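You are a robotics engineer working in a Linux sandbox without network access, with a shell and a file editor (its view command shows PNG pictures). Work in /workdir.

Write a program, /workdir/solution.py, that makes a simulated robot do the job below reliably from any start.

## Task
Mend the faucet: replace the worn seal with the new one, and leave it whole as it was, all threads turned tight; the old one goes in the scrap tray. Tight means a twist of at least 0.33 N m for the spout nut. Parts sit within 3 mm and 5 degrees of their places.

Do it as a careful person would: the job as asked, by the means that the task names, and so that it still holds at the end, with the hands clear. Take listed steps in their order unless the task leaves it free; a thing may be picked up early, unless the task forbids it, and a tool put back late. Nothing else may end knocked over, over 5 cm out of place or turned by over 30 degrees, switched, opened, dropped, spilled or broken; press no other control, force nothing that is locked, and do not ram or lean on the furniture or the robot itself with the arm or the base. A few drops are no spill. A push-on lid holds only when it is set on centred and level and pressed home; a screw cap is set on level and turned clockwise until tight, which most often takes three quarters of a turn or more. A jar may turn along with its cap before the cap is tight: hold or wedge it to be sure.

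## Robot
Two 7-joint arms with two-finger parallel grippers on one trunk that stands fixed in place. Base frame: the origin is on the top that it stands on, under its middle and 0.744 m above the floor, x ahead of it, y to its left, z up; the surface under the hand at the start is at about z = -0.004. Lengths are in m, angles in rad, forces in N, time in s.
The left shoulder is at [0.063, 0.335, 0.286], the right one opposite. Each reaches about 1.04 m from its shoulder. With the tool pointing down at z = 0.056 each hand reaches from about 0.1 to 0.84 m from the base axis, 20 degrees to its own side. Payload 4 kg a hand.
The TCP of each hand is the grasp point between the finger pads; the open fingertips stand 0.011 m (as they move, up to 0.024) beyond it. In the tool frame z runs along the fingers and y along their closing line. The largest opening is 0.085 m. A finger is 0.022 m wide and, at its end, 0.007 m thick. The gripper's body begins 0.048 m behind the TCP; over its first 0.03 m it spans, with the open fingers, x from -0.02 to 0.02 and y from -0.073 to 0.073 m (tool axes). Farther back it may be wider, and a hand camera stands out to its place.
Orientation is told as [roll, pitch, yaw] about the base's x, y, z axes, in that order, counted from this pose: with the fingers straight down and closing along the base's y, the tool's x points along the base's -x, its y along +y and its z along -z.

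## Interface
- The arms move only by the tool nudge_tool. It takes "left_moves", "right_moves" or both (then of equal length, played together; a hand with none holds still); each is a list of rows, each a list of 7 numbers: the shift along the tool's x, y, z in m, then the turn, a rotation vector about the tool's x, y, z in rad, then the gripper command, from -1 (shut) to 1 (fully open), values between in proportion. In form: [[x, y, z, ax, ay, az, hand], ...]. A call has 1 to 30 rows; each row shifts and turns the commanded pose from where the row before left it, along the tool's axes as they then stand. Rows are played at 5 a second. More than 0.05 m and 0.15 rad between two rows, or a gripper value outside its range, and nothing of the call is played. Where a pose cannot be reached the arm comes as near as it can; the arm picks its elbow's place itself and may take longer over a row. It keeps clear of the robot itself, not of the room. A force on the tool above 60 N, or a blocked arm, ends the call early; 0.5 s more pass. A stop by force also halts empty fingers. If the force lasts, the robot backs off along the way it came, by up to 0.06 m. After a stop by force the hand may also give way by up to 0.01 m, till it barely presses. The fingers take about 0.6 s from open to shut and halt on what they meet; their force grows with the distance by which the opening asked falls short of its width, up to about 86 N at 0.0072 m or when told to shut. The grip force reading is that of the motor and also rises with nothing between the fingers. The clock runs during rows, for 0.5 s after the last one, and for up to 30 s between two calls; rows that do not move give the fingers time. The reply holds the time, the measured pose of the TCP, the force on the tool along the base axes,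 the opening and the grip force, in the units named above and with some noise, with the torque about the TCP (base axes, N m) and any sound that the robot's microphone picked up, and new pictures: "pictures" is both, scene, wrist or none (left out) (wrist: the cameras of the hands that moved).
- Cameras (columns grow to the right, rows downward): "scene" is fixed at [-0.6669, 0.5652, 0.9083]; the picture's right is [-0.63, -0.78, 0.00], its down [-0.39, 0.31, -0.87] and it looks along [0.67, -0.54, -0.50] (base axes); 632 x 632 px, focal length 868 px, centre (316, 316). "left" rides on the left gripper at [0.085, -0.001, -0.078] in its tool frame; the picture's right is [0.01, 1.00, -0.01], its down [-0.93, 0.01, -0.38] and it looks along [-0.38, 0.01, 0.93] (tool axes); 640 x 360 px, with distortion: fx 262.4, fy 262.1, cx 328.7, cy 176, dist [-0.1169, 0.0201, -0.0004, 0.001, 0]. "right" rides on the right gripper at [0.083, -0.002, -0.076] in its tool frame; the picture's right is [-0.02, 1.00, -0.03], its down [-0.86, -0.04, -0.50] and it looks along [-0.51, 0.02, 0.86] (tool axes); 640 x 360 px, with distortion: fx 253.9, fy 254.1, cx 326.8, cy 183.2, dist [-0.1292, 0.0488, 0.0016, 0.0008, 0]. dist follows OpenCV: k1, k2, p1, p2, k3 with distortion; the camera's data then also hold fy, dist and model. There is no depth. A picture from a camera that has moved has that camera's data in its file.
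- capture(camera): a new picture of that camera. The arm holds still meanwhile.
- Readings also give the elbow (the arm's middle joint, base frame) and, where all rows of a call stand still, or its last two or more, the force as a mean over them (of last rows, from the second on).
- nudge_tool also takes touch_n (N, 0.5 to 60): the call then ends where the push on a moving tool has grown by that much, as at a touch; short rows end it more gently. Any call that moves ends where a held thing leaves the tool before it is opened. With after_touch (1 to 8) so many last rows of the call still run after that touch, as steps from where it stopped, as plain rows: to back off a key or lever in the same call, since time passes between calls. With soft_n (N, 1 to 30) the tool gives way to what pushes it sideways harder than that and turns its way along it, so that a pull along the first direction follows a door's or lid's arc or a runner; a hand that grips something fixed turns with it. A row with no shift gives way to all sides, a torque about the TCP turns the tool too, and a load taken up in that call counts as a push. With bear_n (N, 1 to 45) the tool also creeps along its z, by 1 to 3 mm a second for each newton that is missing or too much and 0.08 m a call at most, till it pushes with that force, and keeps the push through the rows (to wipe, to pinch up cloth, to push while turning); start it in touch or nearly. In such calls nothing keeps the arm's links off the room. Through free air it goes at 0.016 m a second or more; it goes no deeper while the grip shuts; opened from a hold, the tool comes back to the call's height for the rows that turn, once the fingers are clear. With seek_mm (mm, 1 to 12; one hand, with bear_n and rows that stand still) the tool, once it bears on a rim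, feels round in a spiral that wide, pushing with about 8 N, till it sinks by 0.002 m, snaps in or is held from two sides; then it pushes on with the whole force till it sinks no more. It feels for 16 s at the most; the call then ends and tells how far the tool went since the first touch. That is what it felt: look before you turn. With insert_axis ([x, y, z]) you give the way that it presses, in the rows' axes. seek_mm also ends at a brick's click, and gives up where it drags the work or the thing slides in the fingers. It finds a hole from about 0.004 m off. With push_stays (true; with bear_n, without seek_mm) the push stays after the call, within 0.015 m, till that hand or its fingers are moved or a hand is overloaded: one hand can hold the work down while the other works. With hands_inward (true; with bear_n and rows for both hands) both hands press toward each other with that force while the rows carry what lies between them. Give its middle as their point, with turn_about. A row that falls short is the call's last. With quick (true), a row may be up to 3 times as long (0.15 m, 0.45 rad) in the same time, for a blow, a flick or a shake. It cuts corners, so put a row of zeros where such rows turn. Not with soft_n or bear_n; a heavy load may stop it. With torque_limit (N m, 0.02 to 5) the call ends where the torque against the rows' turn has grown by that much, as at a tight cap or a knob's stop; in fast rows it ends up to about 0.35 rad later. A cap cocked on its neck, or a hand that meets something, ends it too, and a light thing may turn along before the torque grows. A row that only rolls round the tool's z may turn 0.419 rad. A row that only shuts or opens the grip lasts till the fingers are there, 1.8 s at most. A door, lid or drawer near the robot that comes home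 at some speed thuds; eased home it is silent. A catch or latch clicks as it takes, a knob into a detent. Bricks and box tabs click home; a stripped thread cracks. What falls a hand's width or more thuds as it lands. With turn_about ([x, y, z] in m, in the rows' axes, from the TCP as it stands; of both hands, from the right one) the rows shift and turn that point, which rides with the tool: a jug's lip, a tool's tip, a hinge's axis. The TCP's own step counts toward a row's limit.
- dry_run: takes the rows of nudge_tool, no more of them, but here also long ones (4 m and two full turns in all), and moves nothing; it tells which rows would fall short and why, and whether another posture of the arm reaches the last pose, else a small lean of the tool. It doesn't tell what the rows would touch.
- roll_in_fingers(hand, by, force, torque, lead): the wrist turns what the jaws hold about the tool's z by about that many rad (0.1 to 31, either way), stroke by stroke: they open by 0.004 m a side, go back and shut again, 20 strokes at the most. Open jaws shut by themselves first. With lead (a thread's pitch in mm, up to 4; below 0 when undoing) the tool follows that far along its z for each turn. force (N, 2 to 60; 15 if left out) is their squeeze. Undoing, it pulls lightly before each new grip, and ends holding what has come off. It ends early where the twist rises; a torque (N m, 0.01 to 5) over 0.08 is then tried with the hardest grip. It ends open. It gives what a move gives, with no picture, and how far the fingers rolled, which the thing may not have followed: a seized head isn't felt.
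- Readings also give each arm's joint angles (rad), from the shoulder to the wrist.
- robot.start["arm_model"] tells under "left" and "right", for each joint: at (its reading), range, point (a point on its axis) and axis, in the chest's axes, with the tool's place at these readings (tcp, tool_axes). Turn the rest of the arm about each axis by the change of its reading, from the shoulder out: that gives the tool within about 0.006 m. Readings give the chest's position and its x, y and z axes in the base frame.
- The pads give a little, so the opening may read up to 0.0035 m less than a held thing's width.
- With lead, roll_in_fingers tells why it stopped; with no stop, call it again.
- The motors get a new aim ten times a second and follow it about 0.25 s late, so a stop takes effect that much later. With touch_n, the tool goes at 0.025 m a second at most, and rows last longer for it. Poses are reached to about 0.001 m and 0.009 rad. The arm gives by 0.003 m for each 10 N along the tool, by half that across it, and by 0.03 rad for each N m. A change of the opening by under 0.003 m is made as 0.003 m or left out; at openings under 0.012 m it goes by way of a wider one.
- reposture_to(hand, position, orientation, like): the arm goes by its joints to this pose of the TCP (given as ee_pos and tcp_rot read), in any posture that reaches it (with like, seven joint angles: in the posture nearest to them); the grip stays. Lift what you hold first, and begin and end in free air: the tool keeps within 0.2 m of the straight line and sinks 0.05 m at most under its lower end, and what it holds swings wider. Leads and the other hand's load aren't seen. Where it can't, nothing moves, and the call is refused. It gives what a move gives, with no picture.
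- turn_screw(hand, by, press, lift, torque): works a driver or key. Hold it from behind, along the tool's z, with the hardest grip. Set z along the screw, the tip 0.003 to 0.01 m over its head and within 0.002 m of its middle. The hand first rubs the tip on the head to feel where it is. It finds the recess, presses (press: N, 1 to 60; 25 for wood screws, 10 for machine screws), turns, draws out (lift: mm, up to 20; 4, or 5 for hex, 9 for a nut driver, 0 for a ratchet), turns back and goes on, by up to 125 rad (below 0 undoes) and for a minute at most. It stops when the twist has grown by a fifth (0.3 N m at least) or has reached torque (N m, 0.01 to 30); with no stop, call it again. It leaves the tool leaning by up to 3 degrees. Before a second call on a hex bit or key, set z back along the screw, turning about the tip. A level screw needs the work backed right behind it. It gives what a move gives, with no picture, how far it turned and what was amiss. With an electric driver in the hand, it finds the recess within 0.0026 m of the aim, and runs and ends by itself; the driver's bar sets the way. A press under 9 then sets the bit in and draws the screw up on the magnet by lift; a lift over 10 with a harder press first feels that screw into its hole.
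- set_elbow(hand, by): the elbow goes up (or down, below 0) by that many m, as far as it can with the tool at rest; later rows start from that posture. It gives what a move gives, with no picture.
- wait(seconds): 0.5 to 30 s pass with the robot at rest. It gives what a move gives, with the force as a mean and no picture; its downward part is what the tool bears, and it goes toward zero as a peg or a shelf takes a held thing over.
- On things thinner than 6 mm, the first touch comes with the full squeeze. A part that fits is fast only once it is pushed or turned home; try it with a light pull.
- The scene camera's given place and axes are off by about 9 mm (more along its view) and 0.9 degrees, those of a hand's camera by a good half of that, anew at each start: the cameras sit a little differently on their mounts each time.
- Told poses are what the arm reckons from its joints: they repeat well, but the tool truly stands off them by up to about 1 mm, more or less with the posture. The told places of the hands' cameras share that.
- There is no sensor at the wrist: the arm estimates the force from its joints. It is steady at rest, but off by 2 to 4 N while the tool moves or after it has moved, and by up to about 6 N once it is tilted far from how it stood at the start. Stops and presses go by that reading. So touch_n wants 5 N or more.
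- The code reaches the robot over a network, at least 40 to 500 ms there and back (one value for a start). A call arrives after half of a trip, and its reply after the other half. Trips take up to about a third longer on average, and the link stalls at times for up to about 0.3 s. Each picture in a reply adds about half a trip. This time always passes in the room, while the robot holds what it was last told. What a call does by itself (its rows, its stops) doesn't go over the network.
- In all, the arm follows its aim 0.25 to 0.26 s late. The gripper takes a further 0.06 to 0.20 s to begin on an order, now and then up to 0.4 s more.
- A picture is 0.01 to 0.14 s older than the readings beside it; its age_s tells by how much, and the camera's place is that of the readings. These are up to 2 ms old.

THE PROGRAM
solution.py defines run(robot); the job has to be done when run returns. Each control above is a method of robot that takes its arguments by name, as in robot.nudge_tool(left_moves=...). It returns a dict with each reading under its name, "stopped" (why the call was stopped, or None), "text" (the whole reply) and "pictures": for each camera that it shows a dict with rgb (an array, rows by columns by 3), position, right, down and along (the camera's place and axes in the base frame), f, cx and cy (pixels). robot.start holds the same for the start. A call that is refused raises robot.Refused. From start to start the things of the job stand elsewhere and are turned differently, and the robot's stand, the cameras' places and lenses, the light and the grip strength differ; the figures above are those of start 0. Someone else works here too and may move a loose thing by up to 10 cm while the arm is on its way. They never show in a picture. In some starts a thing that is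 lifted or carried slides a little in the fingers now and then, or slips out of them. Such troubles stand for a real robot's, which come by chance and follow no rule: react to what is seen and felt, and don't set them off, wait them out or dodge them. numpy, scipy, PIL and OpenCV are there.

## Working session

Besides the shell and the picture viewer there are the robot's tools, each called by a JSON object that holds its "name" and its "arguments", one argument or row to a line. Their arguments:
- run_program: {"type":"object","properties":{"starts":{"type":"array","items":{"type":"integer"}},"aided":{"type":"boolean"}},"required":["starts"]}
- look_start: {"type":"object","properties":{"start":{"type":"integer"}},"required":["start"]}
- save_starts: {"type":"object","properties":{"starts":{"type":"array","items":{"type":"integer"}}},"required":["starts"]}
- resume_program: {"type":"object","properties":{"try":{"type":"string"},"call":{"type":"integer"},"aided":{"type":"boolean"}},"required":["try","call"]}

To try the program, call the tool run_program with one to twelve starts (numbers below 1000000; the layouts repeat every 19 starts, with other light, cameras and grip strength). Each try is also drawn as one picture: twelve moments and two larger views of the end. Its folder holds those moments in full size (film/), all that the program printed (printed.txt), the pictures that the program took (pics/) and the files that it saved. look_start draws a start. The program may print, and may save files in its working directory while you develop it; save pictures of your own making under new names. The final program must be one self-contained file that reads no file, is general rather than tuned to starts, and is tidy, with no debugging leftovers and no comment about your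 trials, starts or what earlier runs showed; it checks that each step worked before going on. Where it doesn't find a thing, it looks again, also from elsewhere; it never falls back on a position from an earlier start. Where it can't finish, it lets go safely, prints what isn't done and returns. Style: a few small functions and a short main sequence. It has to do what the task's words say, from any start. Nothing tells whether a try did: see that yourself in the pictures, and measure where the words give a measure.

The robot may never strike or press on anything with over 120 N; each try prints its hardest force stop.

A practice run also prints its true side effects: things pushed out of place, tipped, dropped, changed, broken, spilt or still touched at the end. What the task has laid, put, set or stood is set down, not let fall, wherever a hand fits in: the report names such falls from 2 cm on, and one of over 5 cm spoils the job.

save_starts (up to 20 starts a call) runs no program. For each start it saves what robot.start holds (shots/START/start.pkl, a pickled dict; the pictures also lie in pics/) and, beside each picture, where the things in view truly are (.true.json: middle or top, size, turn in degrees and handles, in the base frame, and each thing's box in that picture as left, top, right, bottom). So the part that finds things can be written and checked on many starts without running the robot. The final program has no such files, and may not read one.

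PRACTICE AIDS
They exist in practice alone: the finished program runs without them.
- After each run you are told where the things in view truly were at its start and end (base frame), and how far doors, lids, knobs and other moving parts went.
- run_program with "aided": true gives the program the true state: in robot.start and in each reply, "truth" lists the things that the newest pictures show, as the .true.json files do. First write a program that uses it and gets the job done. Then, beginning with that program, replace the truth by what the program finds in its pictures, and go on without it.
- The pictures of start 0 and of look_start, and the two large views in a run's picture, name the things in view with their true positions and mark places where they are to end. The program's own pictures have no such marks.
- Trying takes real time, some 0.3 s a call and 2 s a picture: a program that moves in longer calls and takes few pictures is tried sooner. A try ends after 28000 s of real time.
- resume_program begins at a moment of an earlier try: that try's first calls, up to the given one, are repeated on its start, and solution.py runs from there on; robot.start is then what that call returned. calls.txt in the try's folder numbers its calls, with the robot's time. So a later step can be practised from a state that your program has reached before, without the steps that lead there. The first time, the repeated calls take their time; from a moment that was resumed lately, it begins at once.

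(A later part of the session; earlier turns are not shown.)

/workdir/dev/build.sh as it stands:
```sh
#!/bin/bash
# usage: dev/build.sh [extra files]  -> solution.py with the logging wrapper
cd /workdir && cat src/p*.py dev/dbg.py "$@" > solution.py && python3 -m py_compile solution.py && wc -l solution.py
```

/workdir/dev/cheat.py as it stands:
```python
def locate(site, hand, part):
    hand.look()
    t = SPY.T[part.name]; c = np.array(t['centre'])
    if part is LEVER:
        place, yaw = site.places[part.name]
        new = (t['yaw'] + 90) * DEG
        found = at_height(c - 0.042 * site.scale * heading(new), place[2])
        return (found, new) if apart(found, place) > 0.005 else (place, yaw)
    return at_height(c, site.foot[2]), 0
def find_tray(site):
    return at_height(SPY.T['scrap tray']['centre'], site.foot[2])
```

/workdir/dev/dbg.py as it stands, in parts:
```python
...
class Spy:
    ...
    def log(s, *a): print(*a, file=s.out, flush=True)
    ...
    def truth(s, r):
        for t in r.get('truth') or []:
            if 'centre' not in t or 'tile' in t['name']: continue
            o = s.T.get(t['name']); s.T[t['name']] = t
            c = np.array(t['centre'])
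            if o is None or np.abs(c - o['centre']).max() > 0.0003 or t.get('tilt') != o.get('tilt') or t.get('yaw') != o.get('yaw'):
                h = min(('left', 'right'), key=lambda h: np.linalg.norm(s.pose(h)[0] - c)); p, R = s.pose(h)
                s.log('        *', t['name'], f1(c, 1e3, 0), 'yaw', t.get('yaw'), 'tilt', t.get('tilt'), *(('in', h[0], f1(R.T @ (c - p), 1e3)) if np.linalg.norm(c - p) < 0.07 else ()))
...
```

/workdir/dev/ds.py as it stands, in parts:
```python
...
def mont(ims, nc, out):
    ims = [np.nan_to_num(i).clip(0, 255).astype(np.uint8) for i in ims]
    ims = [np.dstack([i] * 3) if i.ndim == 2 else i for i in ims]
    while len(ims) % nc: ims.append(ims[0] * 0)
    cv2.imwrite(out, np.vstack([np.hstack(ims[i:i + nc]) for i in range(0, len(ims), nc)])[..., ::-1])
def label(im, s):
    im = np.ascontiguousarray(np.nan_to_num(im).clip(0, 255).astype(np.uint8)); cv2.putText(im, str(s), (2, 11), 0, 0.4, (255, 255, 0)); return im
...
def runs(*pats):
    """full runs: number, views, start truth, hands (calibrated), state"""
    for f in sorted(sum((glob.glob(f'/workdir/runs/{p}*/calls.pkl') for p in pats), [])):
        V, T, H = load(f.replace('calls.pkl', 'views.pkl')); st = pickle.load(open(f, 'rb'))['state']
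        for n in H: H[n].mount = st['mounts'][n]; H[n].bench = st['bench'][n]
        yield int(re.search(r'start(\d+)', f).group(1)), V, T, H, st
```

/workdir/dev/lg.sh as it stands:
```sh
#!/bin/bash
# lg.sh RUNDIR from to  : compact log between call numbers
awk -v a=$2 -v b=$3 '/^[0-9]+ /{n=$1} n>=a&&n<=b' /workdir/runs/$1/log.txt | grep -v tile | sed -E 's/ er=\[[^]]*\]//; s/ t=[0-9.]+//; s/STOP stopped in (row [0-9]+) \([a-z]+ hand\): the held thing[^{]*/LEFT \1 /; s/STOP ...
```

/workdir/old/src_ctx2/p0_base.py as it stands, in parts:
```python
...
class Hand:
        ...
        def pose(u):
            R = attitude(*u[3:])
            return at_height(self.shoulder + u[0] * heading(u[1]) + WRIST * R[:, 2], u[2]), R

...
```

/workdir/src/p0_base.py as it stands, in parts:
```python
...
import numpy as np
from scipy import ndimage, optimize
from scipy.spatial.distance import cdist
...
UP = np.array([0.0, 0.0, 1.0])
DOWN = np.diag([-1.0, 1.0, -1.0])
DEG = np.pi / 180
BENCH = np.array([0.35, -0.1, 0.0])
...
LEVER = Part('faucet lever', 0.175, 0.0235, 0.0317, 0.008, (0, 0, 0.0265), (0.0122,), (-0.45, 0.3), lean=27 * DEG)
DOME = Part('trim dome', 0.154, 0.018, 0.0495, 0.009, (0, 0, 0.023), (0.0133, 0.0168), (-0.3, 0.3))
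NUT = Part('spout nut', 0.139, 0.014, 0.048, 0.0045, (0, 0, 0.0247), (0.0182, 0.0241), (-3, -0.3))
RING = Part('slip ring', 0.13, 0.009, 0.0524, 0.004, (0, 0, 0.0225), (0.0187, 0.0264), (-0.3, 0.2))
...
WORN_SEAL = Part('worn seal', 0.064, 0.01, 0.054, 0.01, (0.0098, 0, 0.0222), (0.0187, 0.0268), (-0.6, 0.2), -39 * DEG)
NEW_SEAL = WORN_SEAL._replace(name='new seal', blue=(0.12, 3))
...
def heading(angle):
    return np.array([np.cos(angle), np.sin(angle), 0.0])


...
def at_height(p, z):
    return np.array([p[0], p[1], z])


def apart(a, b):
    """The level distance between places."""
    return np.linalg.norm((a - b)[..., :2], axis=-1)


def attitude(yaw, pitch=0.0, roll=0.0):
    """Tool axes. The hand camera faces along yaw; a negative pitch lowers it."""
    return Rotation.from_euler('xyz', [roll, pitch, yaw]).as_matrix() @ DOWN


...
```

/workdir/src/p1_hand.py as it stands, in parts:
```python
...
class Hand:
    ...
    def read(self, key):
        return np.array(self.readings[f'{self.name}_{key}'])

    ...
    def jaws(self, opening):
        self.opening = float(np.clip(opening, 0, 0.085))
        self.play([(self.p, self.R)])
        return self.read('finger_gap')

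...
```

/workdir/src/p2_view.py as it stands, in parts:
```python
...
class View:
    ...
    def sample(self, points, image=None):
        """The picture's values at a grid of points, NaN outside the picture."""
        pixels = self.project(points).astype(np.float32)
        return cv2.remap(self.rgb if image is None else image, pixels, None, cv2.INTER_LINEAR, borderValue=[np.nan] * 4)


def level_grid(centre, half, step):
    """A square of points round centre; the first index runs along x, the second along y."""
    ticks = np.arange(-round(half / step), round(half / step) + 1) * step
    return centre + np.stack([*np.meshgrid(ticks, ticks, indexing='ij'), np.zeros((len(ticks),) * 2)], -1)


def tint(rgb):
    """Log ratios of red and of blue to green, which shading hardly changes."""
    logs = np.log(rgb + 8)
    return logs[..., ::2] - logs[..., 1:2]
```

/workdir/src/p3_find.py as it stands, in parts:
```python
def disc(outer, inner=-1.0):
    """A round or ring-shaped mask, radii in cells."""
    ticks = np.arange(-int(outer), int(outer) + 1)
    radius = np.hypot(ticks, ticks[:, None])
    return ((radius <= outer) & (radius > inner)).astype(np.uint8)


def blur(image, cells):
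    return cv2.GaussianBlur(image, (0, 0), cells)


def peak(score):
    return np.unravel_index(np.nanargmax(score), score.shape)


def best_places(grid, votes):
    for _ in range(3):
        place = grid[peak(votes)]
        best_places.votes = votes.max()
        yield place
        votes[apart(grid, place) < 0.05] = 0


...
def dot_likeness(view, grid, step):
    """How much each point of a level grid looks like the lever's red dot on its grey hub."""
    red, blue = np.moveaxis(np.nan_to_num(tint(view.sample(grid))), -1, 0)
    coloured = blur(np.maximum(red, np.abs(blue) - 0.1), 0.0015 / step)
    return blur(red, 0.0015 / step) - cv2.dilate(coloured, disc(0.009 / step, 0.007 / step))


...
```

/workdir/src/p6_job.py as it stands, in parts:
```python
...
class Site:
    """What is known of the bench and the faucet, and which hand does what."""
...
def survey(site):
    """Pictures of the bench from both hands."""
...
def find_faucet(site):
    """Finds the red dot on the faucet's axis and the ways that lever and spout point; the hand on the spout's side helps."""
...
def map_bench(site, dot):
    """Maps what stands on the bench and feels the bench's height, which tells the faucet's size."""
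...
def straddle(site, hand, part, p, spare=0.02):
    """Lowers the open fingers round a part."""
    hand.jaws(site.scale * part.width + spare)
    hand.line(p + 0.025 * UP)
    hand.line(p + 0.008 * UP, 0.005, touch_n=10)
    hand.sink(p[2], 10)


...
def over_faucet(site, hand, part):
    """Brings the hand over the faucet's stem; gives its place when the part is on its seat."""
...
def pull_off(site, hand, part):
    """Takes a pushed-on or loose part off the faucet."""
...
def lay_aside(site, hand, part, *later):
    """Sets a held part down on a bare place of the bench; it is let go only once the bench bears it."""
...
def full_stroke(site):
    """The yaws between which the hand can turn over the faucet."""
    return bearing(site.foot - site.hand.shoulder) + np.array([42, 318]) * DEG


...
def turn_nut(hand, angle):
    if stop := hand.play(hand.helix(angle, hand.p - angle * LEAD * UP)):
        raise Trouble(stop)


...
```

```bash
cd /workdir && cat > dev/e14.py <<'E'
def sweep(hand, step, n, limit):
    out = []
    for _ in range(n):
        turn_nut(hand, step)
        tz = float(hand.read('ft_torque')[2]); h = SPY.last.get('heard')
        out.append(f"{tz*100:.0f}@{SPY.T['spout nut']['yaw']:.0f}" + (f'<{h}>' if h else ''))
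        if abs(tz) > limit: break
    SPY.log('SWEEP', step, ' '.join(out), 'spout', SPY.T['spout']['yaw'], 'ring', SPY.T['slip ring']['yaw'], SPY.T['spout nut']['foot_top_z'], SPY.T['slip ring']['foot_top_z'])
def experiment(robot):
    site = Site(robot)
    survey(site)
    map_bench(site, find_faucet(site))
    hand = site.hand
    for part in LEVER, DOME:
        pull_off(site, hand, part)
        lay_aside(site, hand, part)
    site.yaws[NUT] = full_stroke(site).mean() + 1.2
    straddle(site, hand, NUT, over_faucet(site, hand, NUT), 0.012)
    hand.jaws(site.scale * NUT.width - 0.007)
    sweep(hand, -0.025, 20, 1.6)
    sweep(hand, 0.04, 100, 0.7)
    sweep(hand, -0.025, 24, 1.6)
    sweep(hand, 0.04, 40, 1.5)
    sweep(hand, -0.025, 36, 1.9)
E
dev/build.sh dev/cheat.py dev/e14.py
```

```text
1021 solution.py
```

{"name": "run_program", "arguments": {
  "starts": [0,120,121,130],
  "aided": true
}}

```text
start 0: the program ran to its end; ended at 255 s after 191 calls; force stops 0; side effects: faucet nut is still touched; faucet nut was turned back after it was tightened; picture: runs/026_start0/film.png
truly, at the start (base frame, m): new seal middle [0.112, -0.19, 0.001], turned 76.0 degrees; spout middle [0.378, 0.083, 0.109], turned 85.0 degrees; slip ring middle [0.371, 0.01, 0.13], turned -80.0 degrees; spout nut middle [0.371, 0.01, 0.142], turned -80.0 degrees; trim dome middle [0.371, 0.01, 0.159], turned -80.0 degrees; faucet lever middle [0.404, 0.016, 0.191], turned -80.0 degrees; worn seal middle [0.371, 0.01, 0.065], turned -80.0 degrees; scrap tray top [0.465, -0.177, -0.001], turned -86.0 degrees; leaflet middle [0.67, -0.024, 0.135], turned -77.0 degrees
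truly, at the end (base frame, m): new seal middle [0.112, -0.19, 0.001], turned 76.0 degrees; spout middle [0.379, 0.083, 0.109], turned 84.0 degrees; slip ring middle [0.371, 0.01, 0.13], turned -81.0 degrees; spout nut middle [0.371, 0.01, 0.142], turned -56.0 degrees; trim dome middle [0.19, 0.021, 0.004], turned 40.0 degrees; faucet lever middle [0.371, 0.297, 0.006], turned 81.0 degrees; worn seal middle [0.371, 0.01, 0.065], turned -80.0 degrees; scrap tray top [0.465, -0.177, -0.001], turned -86.0 degrees; scrap tray middle [0.465, -0.177, 0.008], turned -86.0 degrees; leaflet middle [0.67, -0.024, 0.135], turned -77.0 degrees; yellow triangle tile middle [0.256, 0.309, 0.002], turned 90.0 degrees
t=255.4 lever 338/-19d dome 239 nut 0 ring 0 spout 1/-1d seal 333

start 120: the program ran to its end; ended at 320 s after 287 calls; force stops 0; side effects: faucet nut is still touched; picture: runs/026_start120/film.png
truly, at the start (base frame, m): new seal middle [0.2, -0.573, -0.003], turned -34.0 degrees; spout middle [0.323, -0.047, 0.104], turned 67.0 degrees; slip ring middle [0.294, -0.115, 0.128], turned -98.0 degrees; spout nut middle [0.294, -0.115, 0.14], turned -43.0 degrees; trim dome middle [0.294, -0.115, 0.156], turned -98.0 degrees; faucet lever middle [0.327, -0.12, 0.188], turned -98.0 degrees; worn seal middle [0.293, -0.116, 0.062], turned -98.0 degrees; scrap tray top [0.156, -0.144, -0.004], turned -105.0 degrees; leaflet middle [0.526, -0.219, 0.129], turned -90.0 degrees; cream cleanser middle [0.272, -0.312, 0.1], turned -154.0 degrees; joist hanger middle [0.576, 0.211, 0.042], turned 156.0 degrees
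truly, at the end (base frame, m): new seal middle [0.2, -0.573, -0.003], turned -34.0 degrees; spout middle [0.326, -0.048, 0.105], turned 65.0 degrees; slip ring middle [0.294, -0.116, 0.127], turned -138.0 degrees; spout nut middle [0.294, -0.115, 0.139], turned 107.0 degrees; trim dome middle [0.39, -0.51, 0.001], turned -158.0 degrees; faucet lever middle [0.385, 0.14, 0.003], turned 41.0 degrees; worn seal middle [0.293, -0.116, 0.062], turned -99.0 degrees; scrap tray top [0.156, -0.144, -0.004], turned -105.0 degrees; cream cleanser middle [0.272, -0.312, 0.1], turned -154.0 degrees; scrap tray middle [0.156, -0.144, 0.005], turned -105.0 degrees; leaflet middle [0.526, -0.219, 0.129], turned -90.0 degrees; yellow triangle tile middle [0.224, 0.265, -0.002], turned 38.0 degrees; joist hanger middle [0.576, 0.211, 0.042], turned 156.0 degrees; white diamond tile middle [0.317, 0.304, -0.002], turned -89.0 degrees
t=319.6 lever 324/-41d dome 435 nut 1 ring 1 spout 3/-2d seal 471

start 121: the program ran to its end; ended at 111 s after 41 calls; force stops 0; side effects: none; picture: runs/026_start121/film.png
truly, at the start (base frame, m): new seal middle [0.093, 0.008, 0.003], turned -12.0 degrees; spout middle [0.387, 0.062, 0.109], turned 60.0 degrees; slip ring middle [0.352, -0.001, 0.132], turned -105.0 degrees; spout nut middle [0.351, -0.001, 0.144], turned 15.0 degrees; trim dome middle [0.351, -0.001, 0.16], turned -105.0 degrees; faucet lever middle [0.383, -0.01, 0.191], turned -105.0 degrees; worn seal middle [0.351, -0.001, 0.067], turned -105.0 degrees; scrap tray top [0.184, -0.038, 0.003], turned 85.0 degrees; leaflet middle [0.552, -0.168, 0.137], turned -114.0 degrees
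truly, at the end (base frame, m): new seal middle [0.093, 0.008, 0.003], turned -12.0 degrees; spout middle [0.387, 0.062, 0.109], turned 60.0 degrees; slip ring middle [0.352, -0.001, 0.132], turned -105.0 degrees; spout nut middle [0.351, -0.001, 0.144], turned 15.0 degrees; trim dome middle [0.351, -0.001, 0.16], turned -105.0 degrees; faucet lever middle [0.547, 0.078, 0.009], turned -36.0 degrees; worn seal middle [0.351, -0.001, 0.067], turned -105.0 degrees; scrap tray top [0.184, -0.038, 0.003], turned 85.0 degrees; leaflet middle [0.554, -0.169, 0.137], turned -115.0 degrees; scrap tray middle [0.184, -0.038, 0.011], turned 85.0 degrees; white diamond tile middle [0.328, 0.526, 0.004], turned -61.0 degrees; white diamond tile middle [0.415, 0.452, 0.004], turned -101.0 degrees
Traceback (most recent call last):
  File "solution.py", line 980, in run
    try: (globals().get('experiment') or _run)(SPY)
         ~~~~~~~~~~~~~~~~~~~~~~~~~~~~~~~~~~~~~^^^^^
  File "solution.py", line 1013, in experiment
    lay_aside(site, hand, part)
    ~~~~~~~~~^^^^^^^^^^^^^^^^^^
  File "solution.py", line 657, in lay_aside
    hand.travel(p + 0.035 * UP, R)
    ~~~~~~~~~~~^^^^^^^^^^^^^^^^^^^
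  File "solution.py", line 186, in travel
    self.fly(self.route(p, R, height))
    ~~~~~~~~^^^^^^^^^^^^^^^^^^^^^^^^^^
  File "solution.py", line 181, in fly
    raise Trouble(stop)
<run_path>.Trouble: stopped in row 4 (right hand): the held thing left the tool; the commanded pose is now the measured one

t=111.1 lever 255/69d dome 0 nut 0 ring 0 spout 0/0d seal 266

start 130: the program ran to its end; ended at 264 s after 207 calls; force stops 0; side effects: faucet nut is still touched; faucet nut was turned back after it was tightened; picture: runs/026_start130/film.png
truly, at the start (base frame, m): new seal middle [0.683, 0.169, 0.005], turned 17.0 degrees; spout middle [0.588, -0.082, 0.112], turned -19.0 degrees; slip ring middle [0.519, -0.059, 0.133], turned 176.0 degrees; spout nut middle [0.519, -0.059, 0.144], turned 176.0 degrees; trim dome middle [0.519, -0.059, 0.161], turned 176.0 degrees; faucet lever middle [0.517, -0.092, 0.193], turned 176.0 degrees; worn seal middle [0.519, -0.059, 0.068], turned 176.0 degrees; scrap tray top [0.301, -0.136, 0.004], turned 173.0 degrees; laundry detergent middle [0.368, 0.079, 0.143], turned -55.0 degrees; leaflet middle [0.403, -0.334, 0.125], turned 173.0 degrees
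truly, at the end (base frame, m): new seal middle [0.683, 0.169, 0.005], turned 17.0 degrees; spout middle [0.588, -0.082, 0.112], turned -19.0 degrees; slip ring middle [0.519, -0.058, 0.133], turned 176.0 degrees; spout nut middle [0.519, -0.059, 0.144], turned -162.0 degrees; trim dome middle [0.24, 0.0, 0.009], turned -134.0 degrees; faucet lever middle [0.533, 0.178, 0.01], turned 11.0 degrees; worn seal middle [0.519, -0.058, 0.068], turned 177.0 degrees; scrap tray top [0.301, -0.136, 0.004], turned 173.0 degrees; laundry detergent middle [0.368, 0.079, 0.143], turned -55.0 degrees; scrap tray middle [0.301, -0.136, 0.013], turned 173.0 degrees; leaflet middle [0.403, -0.334, 0.125], turned 173.0 degrees; can of iced tea middle [0.769, -0.321, 0.055], turned -135.0 degrees; yellow triangle tile middle [0.92, 0.008, 0.006], turned -7.0 degrees
t=264.3 lever 327/15d dome 323 nut 0 ring 1 spout 0/0d seal 288
```

```bash
cd /workdir && for r in 0 120 130; do echo == $r; grep SWEEP runs/026_start$r/log.txt | cut -c1-700; done; dev/lg.sh 026_start121 36 45 260
```

```text
== 0
SWEEP -0.025 8@-79 3@-78 0@-76 13@-75 24@-74 16@-72 9@-71 21@-69 17@-68 11@-66 7@-65 18@-63 8@-61 21@-60 25@-58 19@-57 15@-56 28@-54 18@-52 17@-51 spout 85.0 ring -78.0 [0.135, 0.149] [0.126, 0.135]
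SWEEP 0.04 14@-53 10@-55 11@-57 20@-60 12@-62 23@-64 6@-66 3@-69 10@-71 11@-73 16@-75 40@-78 31@-80 47@-82 52@-84 20@-86 67@-88 78@-90 spout 84.0 ring -81.0 [0.135, 0.149] [0.126, 0.135]
SWEEP -0.025 21@-90 -17@-89 -15@-88 -21@-86 16@-84 -9@-83 -4@-81 8@-80 6@-78 8@-77 7@-76 17@-74 23@-73 15@-71 9@-70 16@-68 8@-67 6@-66 1@-64 13@-63 10@-61 8@-60 2@-58 20@-57 spout 84.0 ring -80.0 [0.135, 0.149] [0.126, 0.135]
SWEEP 0.04 17@-59 13@-61 10@-63 3@-66 6@-68 22@-70 8@-73 24@-75 11@-77 30@-80 32@-81 22@-83 64@-86 66@-87 78@-90 108@-91 90@-93 100@-95 79@-97 98@-99 107@-101 158@-102 spout 83.0 ring -82.0 [0.135, 0.149] [0.126, 0.135]
SWEEP -0.025 46@-102 1@-102 -23@-102 -71@-102 -99@-102 -104@-102 -88@-101 -107@-100 -97@-98 -81@-97 -54@-95 -68@-94 -62@-92 -10@-90 -31@-89 -13@-87 -5@-86 -12@-84 -12@-82 -4@-81 -2@-79 11@-77 5@-76 20@-74 18@-73 25@-71 14@-69 -1@-68 5@-66 6@-65 12@-64 14@-62 6@-61 10@-59 17@-58 29@-56 spout 84.0 ring -81.0 [0.135, 0.149] [0.126, 0.135]
== 120
SWEEP -0.025 4@-42 11@-40 5@-39 5@-37 -1@-36 6@-35 -1@-33 -7@-32 7@-30 4@-29 5@-28 0@-26 12@-25 1@-23 -5@-22 -17@-21 -20@-19 -26@-18 -37@-17 0@-15 spout 67.0 ring -98.0 [0.133, 0.147] [0.122, 0.133]
SWEEP 0.04 -13@-17 7@-20 -10@-22 -3@-25 -24@-27 -13@-29 -1@-31 -12@-34 -23@-36 -8@-38 -6@-41 -1@-43 -9@-45 -2@-48 -9@-50 -15@-52 11@-55 4@-57 -4@-59 -4@-61 -9@-64 -19@-66 -14@-68 -12@-71 -20@-73 -20@-75 -16@-77 -16@-80 -11@-82 -18@-84 -21@-87 -7@-89 -10@-91 -7@-93 -15@-96 -4@-98 7@-100 -13@-103 -14@-105 -20@-108 -20@-110 -18@-112 -7@-114 -13@-116 -17@-119 -9@-121 -2@-123 6@-126 -16@-128 -1@-130 -1@-132 -15@-135 -3@-137 0@-139 -1@-142 -1@-144 -2@-146 7@-148 -4@-151 8@-153 7@-156 10@-158 5@-160 -5@-163 -18@-165 -12@-167 -2@-169 -8@-171 -15@-174 -18@-176 -21@-178 -14@180 -17@177 5@175 -6@173 -13@170 5@168 -5@166 -8@163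 -15@161 1@158 -3@156 -4@154 -8@152 3@150 4@147 -24@145 -17@142 -2@140 -7@138
SWEEP -0.025 -4@116 -19@117 -11@119 -9@120 2@121 5@123 -13@124 -14@126 0@127 8@128 23@130 -6@131 -9@133 0@134 1@135 2@137 -1@138 -10@140 -4@141 -7@142 -15@144 4@145 -10@147 -12@148 spout 65.0 ring -138.0 [0.132, 0.146] [0.122, 0.132]
SWEEP 0.04 4@146 12@144 -9@141 -12@139 -4@137 -14@134 -5@132 1@130 -7@127 -2@125 -14@123 -11@120 -6@118 -10@115 -8@113 3@111 -2@109 6@106 -11@104 -6@102 -1@100 -7@97 -2@95 9@92 16@90 -9@88 -16@86 -7@83 -2@81 -13@79 -5@77 -4@74 11@72 0@70 8@68 16@65 -18@63 -17@61 -11@58 -19@56 spout 62.0 ring -141.0 [0.132, 0.146] [0.122, 0.132]
SWEEP -0.025 -17@57 -21@58 -11@60 -11@62 -12@63 -17@64 -4@66 -5@67 -4@69 -7@70 -14@71 -12@73 -9@74 -11@76 -3@77 4@78 -2@80 -9@81 -9@83 -21@84 -19@86 -10@87 -6@88 -24@90 -9@91 -10@93 -14@94 -16@95 -10@97 -5@98 -11@100 -3@101 -21@103 -12@104 -20@106 -19@107 spout 65.0 ring -138.0 [0.132, 0.146] [0.122, 0.132]
== 130
SWEEP -0.025 -21@177 10@178 -19@180 -6@-179 -42@-178 -20@-176 -14@-175 -24@-173 -6@-172 -13@-170 -19@-169 -28@-168 -28@-166 -17@-165 -15@-163 -20@-162 -21@-161 -19@-159 -16@-158 -6@-156 spout -19.0 ring 177.0 [0.137, 0.151] [0.128, 0.137]
SWEEP 0.04 -5@-159 -15@-161 -21@-163 -10@-165 -22@-168 -16@-170 -12@-173 -18@-175 2@-177 -18@-180 -5@177 9@175 -8@173 26@170 19@168 51@166 58@164 41@163 84@161 spout -20.0 ring 175.0 [0.137, 0.151] [0.128, 0.137]
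SWEEP -0.025 17@160 -54@161 -66@161 -60@161 -53@161 -25@161 10@161 -41@161 -73@161 -109@161 -118@162 -91@163 -86@165 -103@166 -105@167 -75@169 -64@171 -49@173 -54@174 -49@176 -45@177 -46@179 -34@-180 -33@-178 spout -19.0 ring 176.0 [0.137, 0.151] [0.128, 0.137]
SWEEP 0.04 -9@-180 -6@179 -2@176 13@175 22@173 29@171 38@169 38@167 58@165 70@163 86@161 95@159 104@158 100@157 91@157 80@157 52@157 106@157 89@157 66@157 45@157 39@157 4@157 -46@157 55@157 90@157 104@157 93@157 90@156 109@156 112@156 82@156 45@156 43@156 29@156 6@156 5@156 39@156 77@156 96@156 spout -20.0 ring 175.0 [0.137, 0.151] [0.128, 0.137]
SWEEP -0.025 49@156 -36@156 -64@156 -82@156 -102@156 -118@156 -125@156 -126@156 -122@157 -119@159 -112@161 -103@162 -72@163 -95@165 -92@166 -93@168 -82@169 -60@171 -60@172 -45@174 -30@176 -5@177 -8@179 -23@-180 -22@-179 -6@-177 -28@-175 -20@-174 -25@-172 -27@-171 -28@-169 -21@-168 -16@-166 -34@-165 -22@-163 -31@-162 spout -19.0 ring 176.0 [0.137, 0.151] [0.128, 0.137]

36 experiment/pull_off/straddle/sink:lever r p=[351.2 -1.1 197.5] a=[-15 0 0] e=[0.1 0.1 0.0] F=[1 1 1] Tz=0.19 g=49.2/49.4 ff=0.1
37 experiment/pull_off/grip/jaws:lever r p=[351.2 -1.3 197.9] a=[-15 0 0] e=[0.1 -0.1 0.4] F=[1 0 1] Tz=0.18 g=31.2/23.4 ff=44.3
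38 experiment/pull_off/lift_off/line:lever r p=[351.8 -1.2 222.3] a=[-15 0 0] e=[0.7 -0 0.8] F=[1 1 -1] Tz=0.01 g=31.2/23.4 ff=44.8 {'heard': 'pop'} * faucet lever [384 -9 215] yaw -105 tilt 0 in r [-33.1 0.6 7.3]
39 experiment/pull_off/lift_off/line:lever r p=[351.7 -1.3 226.8] a=[-15 0 0] e=[0.4 -0.1 -0.4] F=[1 0 -0] Tz=-0.01 g=31.2/23.4 ff=44.9 * faucet lever [384 -10 219] yaw -105 tilt 0 in r [-33.5 -0.3 7.8]
40 experiment/pull_off/lift_off/grip/jaws:lever r p=[351.8 -1.3 226.8] a=[-15 0 0] e=[0.4 -0.1 -0.3] F=[1 1 -1] Tz=-0.01 g=31.2/23.4 ff=45.5
 roomiest [168 131 29] [-50 27 0] margin 0.050 ease 0.34
41 experiment/lay_aside/travel:lever r p=[351.4 -1.5 352.1] a=[-15 0 0] e=[183.7 -132.2 288.4] F=[0 1 -0] Tz=0.03 g=23.1/23.4 ff=0.1 q=[0.3 0.4 -0.9 1.3 0.3 1.5 1.7] LEFT row 4 {'heard': 'thud'} * faucet lever [542 76 11] yaw -36 tilt 29 * leaflet [554 -169 13
state {'foot': array([ 0.351, -0.001, -0.002]), 'scale': np.float64(0.9893292612229788), 'yaws': {'faucet lever': np.float64(6.025749242510423), 'spout': np.float64(1.064650843716541)}, 'mounts': {'right': array([ 0.003, -0.003, 0.004, 0.004, -0.003, -0.008]),
```

```bash
cd /workdir
cat > src/p5_parts.py <<'E'


# ---------------------------------------------------------------- finding loose things

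def mean_over(image, mask):
    return cv2.filter2D(image, -1, mask / mask.sum())


def ring_likeness(view, grid, step, rims, blues):
    """How clearly each point of a level grid is the middle of two rims, with the right colour between them."""
    rgb = view.sample(grid)
    along_x, along_y = np.gradient(blur(np.log(rgb + 20), 0.0005 / step), step, axis=(0, 1))
    edges = np.nan_to_num(((along_x + 1j * along_y) ** 2).sum(-1))
    edges /= np.abs(edges) ** 0.75 + 1
    spokes = level_grid(0, 0.03, step) @ [1, 1j, 0]
    bands = [np.exp(-((np.abs(spokes) - radius) / 0.001) ** 2) for radius in rims]
    inner, outer = (signal.fftconvolve(edges, band / band.sum() * np.exp(-2j * np.angle(spokes)), 'same').real.clip(0) for band in bands)
    blue = mean_over(np.nan_to_num(tint(rgb)[..., 1]), disc(rims[1] / step, rims[0] / step))
    return np.sqrt(inner * outer) * (blues[0] < blue) * (blue < blues[1]) / 25


def red_rectangles(view):
    """Middles and long directions of the tray-sized red patches in a picture."""
    grid = level_grid(BENCH + 0.015 * UP, 0.66, 0.003)
    red, blue = np.moveaxis(tint(view.sample(grid)), -1, 0)
    mask = cv2.morphologyEx((red > 0.5).astype(np.uint8), cv2.MORPH_CLOSE, disc(2))
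    for contour in cv2.findContours(mask, cv2.RETR_EXTERNAL, cv2.CHAIN_APPROX_SIMPLE)[0]:
        (column, row), sides, angle = cv2.minAreaRect(contour)
        short, long = 0.003 * np.sort(sides)
        if 0.06 < short < 0.115 and 0.08 < long < 0.14 and cv2.contourArea(cv2.convexHull(contour)) > 0.84 * np.prod(sides):
            yield grid[round(row), round(column)], (90 * (sides[0] > sides[1]) - angle) * DEG


def blue_rings(views):
    """Places where most pictures agree on a blue ring on the bench, best first."""
    grid = level_grid(BENCH + 0.004 * UP, 0.66, 0.002)
    votes = 0
    for view in views:
        blue = (tint(view.sample(grid)) @ [-1, 1] > 0.45).astype(np.float32)
        hole, band, round_it = (mean_over(blue, mask) for mask in (disc(5), disc(13, 9), disc(20, 17)))
        votes += cv2.dilate((band - hole - round_it).clip(0) ** 2, disc(3))
    return best_places(grid, blur(votes, 2))
E
sed -i 's/^from scipy import ndimage, optimize$/from scipy import ndimage, optimize, signal/' src/p0_base.py
cat > dev/t6.py <<'E'
exec(open('/workdir/dev/ds.py').read())
import time
PARTS = dict(dome=DOME, nut=NUT, ring=RING, seal=NEW_SEAL, worn=WORN_SEAL)
res = {k: [] for k in PARTS}; far = {k: [] for k in PARTS}
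for n, V, T, H, st in runs(*sys.argv[1:]):
    s = st['scale']
    if not s: continue
    for v in V:
        k = 'worn' if v.tag == 'scrap/look' else v.tag.split(':')[-1]
        if k not in PARTS or not v.tag.startswith(('lay_aside', 'pick_up', 'scrap', 'lay_out')): continue
        part = PARTS[k]; t = v.truth[part.name]
        if not -0.02 < t['centre'][2] < 0.03: continue
        p = at_height(t['centre'], st['foot'][2] + s * part.height + (0.003 if k == 'worn' else 0))
        g = level_grid(p, 0.13, 0.0005); L = ring_likeness(v, g, 0.0005, s * np.array(part.rims), part.blue); m = apart(g, p) < 0.015
        q = g[peak(L * m)]
        res[k].append(f"{(L*m).max():.2f}/{(L*~m).max():.2f} {apart(q, p)*1e3:.1f}")
    for k, part in PARTS.items():
        W = [v for v in V if v.hand.name == st['work'] and v.pose[0][2] > 0.2 and -0.02 < v.truth.get(part.name, {'centre': [1, 1, 1]})['centre'][2] < 0.03
             and np.isfinite(v.sample(level_grid(np.array(v.truth[part.name]['centre']), 0.03, 0.03))).all()]
        if not W: continue
        c = np.array(W[-1].truth[part.name]['centre'])
        W = sorted([v for v in W if apart(np.array(v.truth[part.name]['centre']), c) < 0.003], key=lambda v: -v.pose[0][2])[:3]
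        t0 = time.time(); g = level_grid(at_height(BENCH, st['foot'][2] + s * part.height), 0.66, 0.0015)
        L = sum(cv2.dilate(ring_likeness(v, g, 0.0015, s * np.array(part.rims), part.blue), disc(2)) ** 2 for v in W); m = apart(g, c) < 0.015
        for o in PARTS.values():
            if o is not part and o.name in W[-1].truth and W[-1].truth[o.name]['centre'][2] < 0.03: L[apart(g, np.array(W[-1].truth[o.name]['centre'])) < 0.03] = 0
        far[k].append(f"{len(W)}:{(L*m).max()**.5:.2f}/{(L*~m).max()**.5:.2f}"); dt = time.time() - t0
for k in PARTS: print(k, ' | '.join(res[k])); print('   far', ' '.join(far[k]))
print(dt)
E
python3 dev/t6.py 024 025; python3 - <<'E'
exec(open('/workdir/dev/ds.py').read())
out=[]; ims=[]
for n, V, T, H, st in runs('025'):
    if not st['scale']: continue
    W=[v for v in V if 'circle' in v.tag]; s=st['scale']; M=attitude(st['yaws']['faucet lever'])@DOWN
    g=level_grid(0,0.06,0.001); sc=[]
    zs=np.arange(0.035,0.062,0.0005)
    for z in zs:
        I=np.array([np.log(v.sample(st['foot']+s*(g@M.T+z*UP))[...,1]+10) for v in W]); I=np.nan_to_num(np.array([i-blur(i,3) for i in I])).clip(-.1,.1)
        sc.append(((I.sum(0)**2-(I**2).sum(0))*(apart(g,0)>0.035)).sum())
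    z=zs[np.argmax(sc)]; out.append(round(z*1e3,1))
    ims.append(np.nanmedian([v.sample(st['foot']+s*(level_grid(0,0.12,0.001)@M.T+z*UP)) for v in W],0))
print(out); mont(ims[:6],6,'/workdir/v/a.png')
E
```

```text
dome 0.68/0.23 1.0 | 0.74/0.21 0.5 | 0.69/0.26 0.5 | 0.69/0.22 0.5 | 0.70/0.20 1.4 | 0.67/0.20 0.7 | 0.69/0.34 1.1 | 0.71/0.35 0.7 | 0.67/0.17 0.5 | 0.69/0.17 0.7 | 0.67/0.16 0.5 | 0.66/0.17 0.7 | 0.69/0.57 0.0 | 0.78/0.24 0.5 | 0.73/0.25 0.7
   far 2:0.53/0.36 3:0.75/0.45 2:0.72/0.49 3:0.57/0.34 2:0.84/0.45
nut 0.67/0.23 0.7 | 0.66/0.23 0.7 | 0.64/0.00 0.7 | 0.64/0.00 0.7 | 0.63/0.21 1.0 | 0.64/0.22 1.1 | 0.68/0.15 1.0 | 0.70/0.17 1.1 | 0.69/0.20 1.1 | 0.70/0.21 1.1 | 0.67/0.29 1.4 | 0.68/0.28 1.8 | 0.59/0.00 0.5 | 0.59/0.00 0.5 | 0.78/0.00 1.1 | 0.72/0.00 1.0 | 0.70/0.00 1.1
   far 3:0.94/0.43 2:0.71/0.46 3:0.33/0.23
ring 0.67/0.17 0.7 | 0.69/0.18 1.4 | 0.84/0.14 0.0 | 0.84/0.16 0.5 | 0.94/0.21 0.7 | 0.94/0.20 0.7 | 0.87/0.14 0.5 | 0.85/0.25 1.6 | 0.81/0.19 1.6 | 0.86/0.25 0.7 | 0.86/0.18 0.5 | 0.82/0.16 0.7 | 0.83/0.21 0.7 | 0.78/0.15 0.7 | 0.79/0.15 0.0 | 0.76/0.17 0.7 | 0.86/0.38 0.5 | 0.87/0.38 0.5
   far 2:0.66/0.31
seal 0.65/0.24 1.0 | 0.71/0.00 0.5 | 0.68/0.27 0.5 | 0.70/0.00 0.7 | 0.68/0.41 7.8 | 0.66/0.39 7.1 | 0.64/0.24 0.5 | 0.61/0.25 2.1 | 0.67/0.00 0.5 | 0.65/0.00 0.7 | 0.62/0.24 0.5 | 0.73/0.00 1.6 | 0.72/0.30 0.7 | 0.70/0.00 1.4
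   far 3:0.88/0.39 3:0.88/0.41 3:0.88/0.48 3:0.57/0.32 3:0.82/0.37 3:0.82/0.26 3:0.92/0.45 3:0.58/0.41 3:0.81/0.40 3:0.80/0.15 1:0.43/0.33 3:0.80/0.46 3:0.93/0.37 3:0.88/0.44 3:0.35/0.34
worn 0.64/0.27 0.7 | 0.67/0.23 0.7 | 0.60/0.40 0.7 | 0.59/0.25 1.5 | 0.64/0.24 1.0 | 0.58/0.22 0.5 | 0.59/0.22 0.5
   far 2:0.66/0.32 3:0.93/0.38 3:0.84/0.32 1:0.51/0.23 2:0.50/0.25 3:0.90/0.39
0.6193196773529053
[np.float64(55.5), np.float64(55.0), np.float64(56.0), np.float64(53.5), np.float64(55.5), np.float64(55.5), np.float64(54.5), np.float64(54.0), np.float64(55.5), np.float64(56.0), np.float64(55.5)]
```

View /workdir/v/a.png

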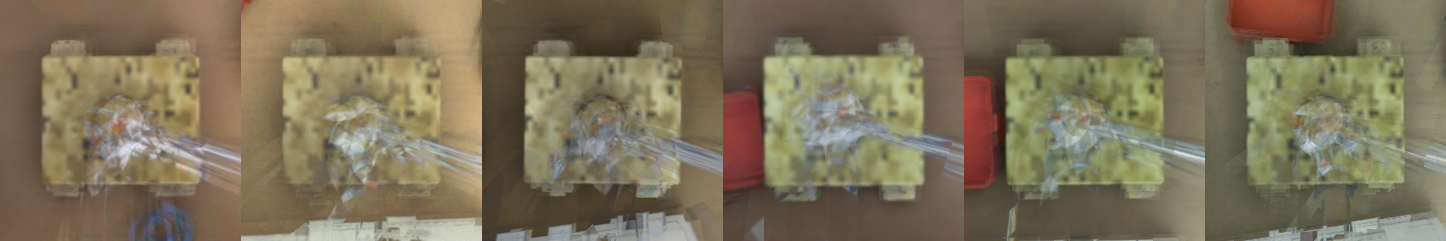

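```bash
cd /workdir && python3 - <<'E'
exec(open('/workdir/dev/ds.py').read())
ims=[]
for n, V, T, H, st in runs('024','025','026'):
    if not st['scale']: continue
    s=st['scale']; out=[]
    for v in V:
        t=v.truth.get(LEVER.name)
        if not t or t['centre'][2]>0.03 or v.hand.name!=st['work']: continue
        yaw=(t['yaw']+90)*DEG; d=at_height(t['centre'],st['foot'][2]+s*0.0281)-s*(0.039-0.0107)*heading(yaw)
        g=level_grid(d,0.025,0.0005); im=v.sample(g)
        if not np.isfinite(im[30:70,30:70]).all(): continue
        L=dot_likeness(v,g,0.0005); a=(L*(apart(g,d)<0.004)).max(); b=(L*(apart(g,d)>0.006)*(apart(g,d)<0.015)).max()
        hov=v.tag.endswith('lever'); out.append(f"{'*' if hov else ''}{a:.2f}"+(f"/{b:.2f}" if hov else ''))
        if hov and v.tag.startswith('lay'): ims.append(label(cv2.resize(im,None,fx=1.5,fy=1.5),n))
    print(n,*out)
mont(ims,8,'v/a.png')
E
```

```text
102 *0.87/-0.00 0.46 0.42 0.42 0.46
105 *0.79/0.02 0.81 0.51 0.53 0.45 0.47
95 *0.96/-0.00 0.94 0.47 0.95 0.66 *0.94/-0.00
96 *0.62/-0.00 0.82
115
116 *0.69/-0.00
117 *0.28/-0.00 0.02
118 *0.00/-0.00 -0.00
119 *0.08/-0.00 0.93 0.00 -0.00 0.84 0.83 0.93 0.85 *0.07/-0.00
120 *0.87/-0.00 0.90 0.53 0.58 0.89 0.60 0.59 0.56 *0.86/-0.00
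121 *0.64/-0.00 0.90 0.89 0.77 0.77 *0.65/0.00
128 *0.66/-0.00
129
130 *0.58/0.00 -0.00 0.13 0.12 0.48 0.13 0.16 *0.60/0.00
132
0 *0.60/-0.00
120 *0.87/-0.00
121
130 *0.63/-0.00
```

View /workdir/v/a.png

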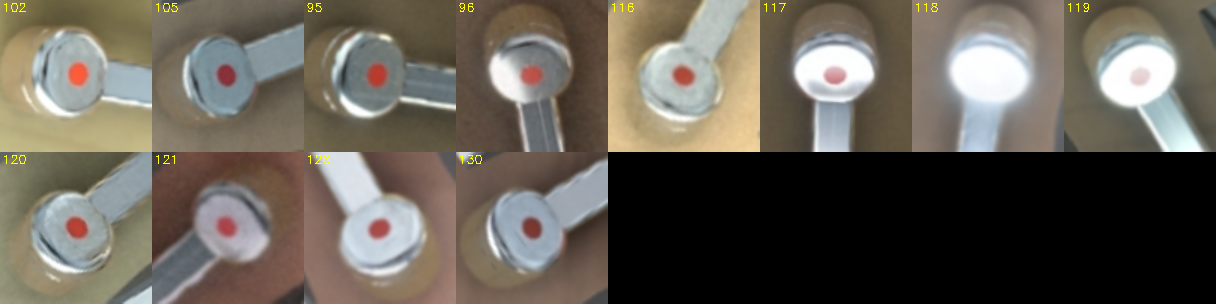

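```bash
cd /workdir && python3 - <<'E'
exec(open('/workdir/dev/ds.py').read())
ims=[]
for n, V, T, H, st in runs('024','025'):
    W=[v for v in V if v.tag=='scrap/look']
    if not W: continue
    v=W[0]; c=np.array(v.truth['scrap tray']['centre'])
    print(n,[(round(apart(p,c)*1e3), round((y/DEG-v.truth['scrap tray']['yaw']+90)%180-90)) for p,y in red_rectangles(v)], v.truth['scrap tray']['size'])
    ims+= [label(cv2.resize(w.rgb,None,fx=0.45,fy=0.45,interpolation=cv2.INTER_AREA),n) for w in W[:1]]
mont(ims,4,'v/a.png')
E
```

```text
102 [(4, 0)] [0.11, 0.09, 0.025]
105 [(3, 0)] [0.111, 0.086, 0.024]
95 [(1, 0)] [0.111, 0.093, 0.025]
96 [(4, 0)] [0.107, 0.088, 0.026]
119 [(1, 1)] [0.115, 0.091, 0.025]
120 [(1, 0)] [0.114, 0.09, 0.026]
121 [(3, 0)] [0.114, 0.093, 0.025]
130 [(2, 0)] [0.108, 0.093, 0.027]
```

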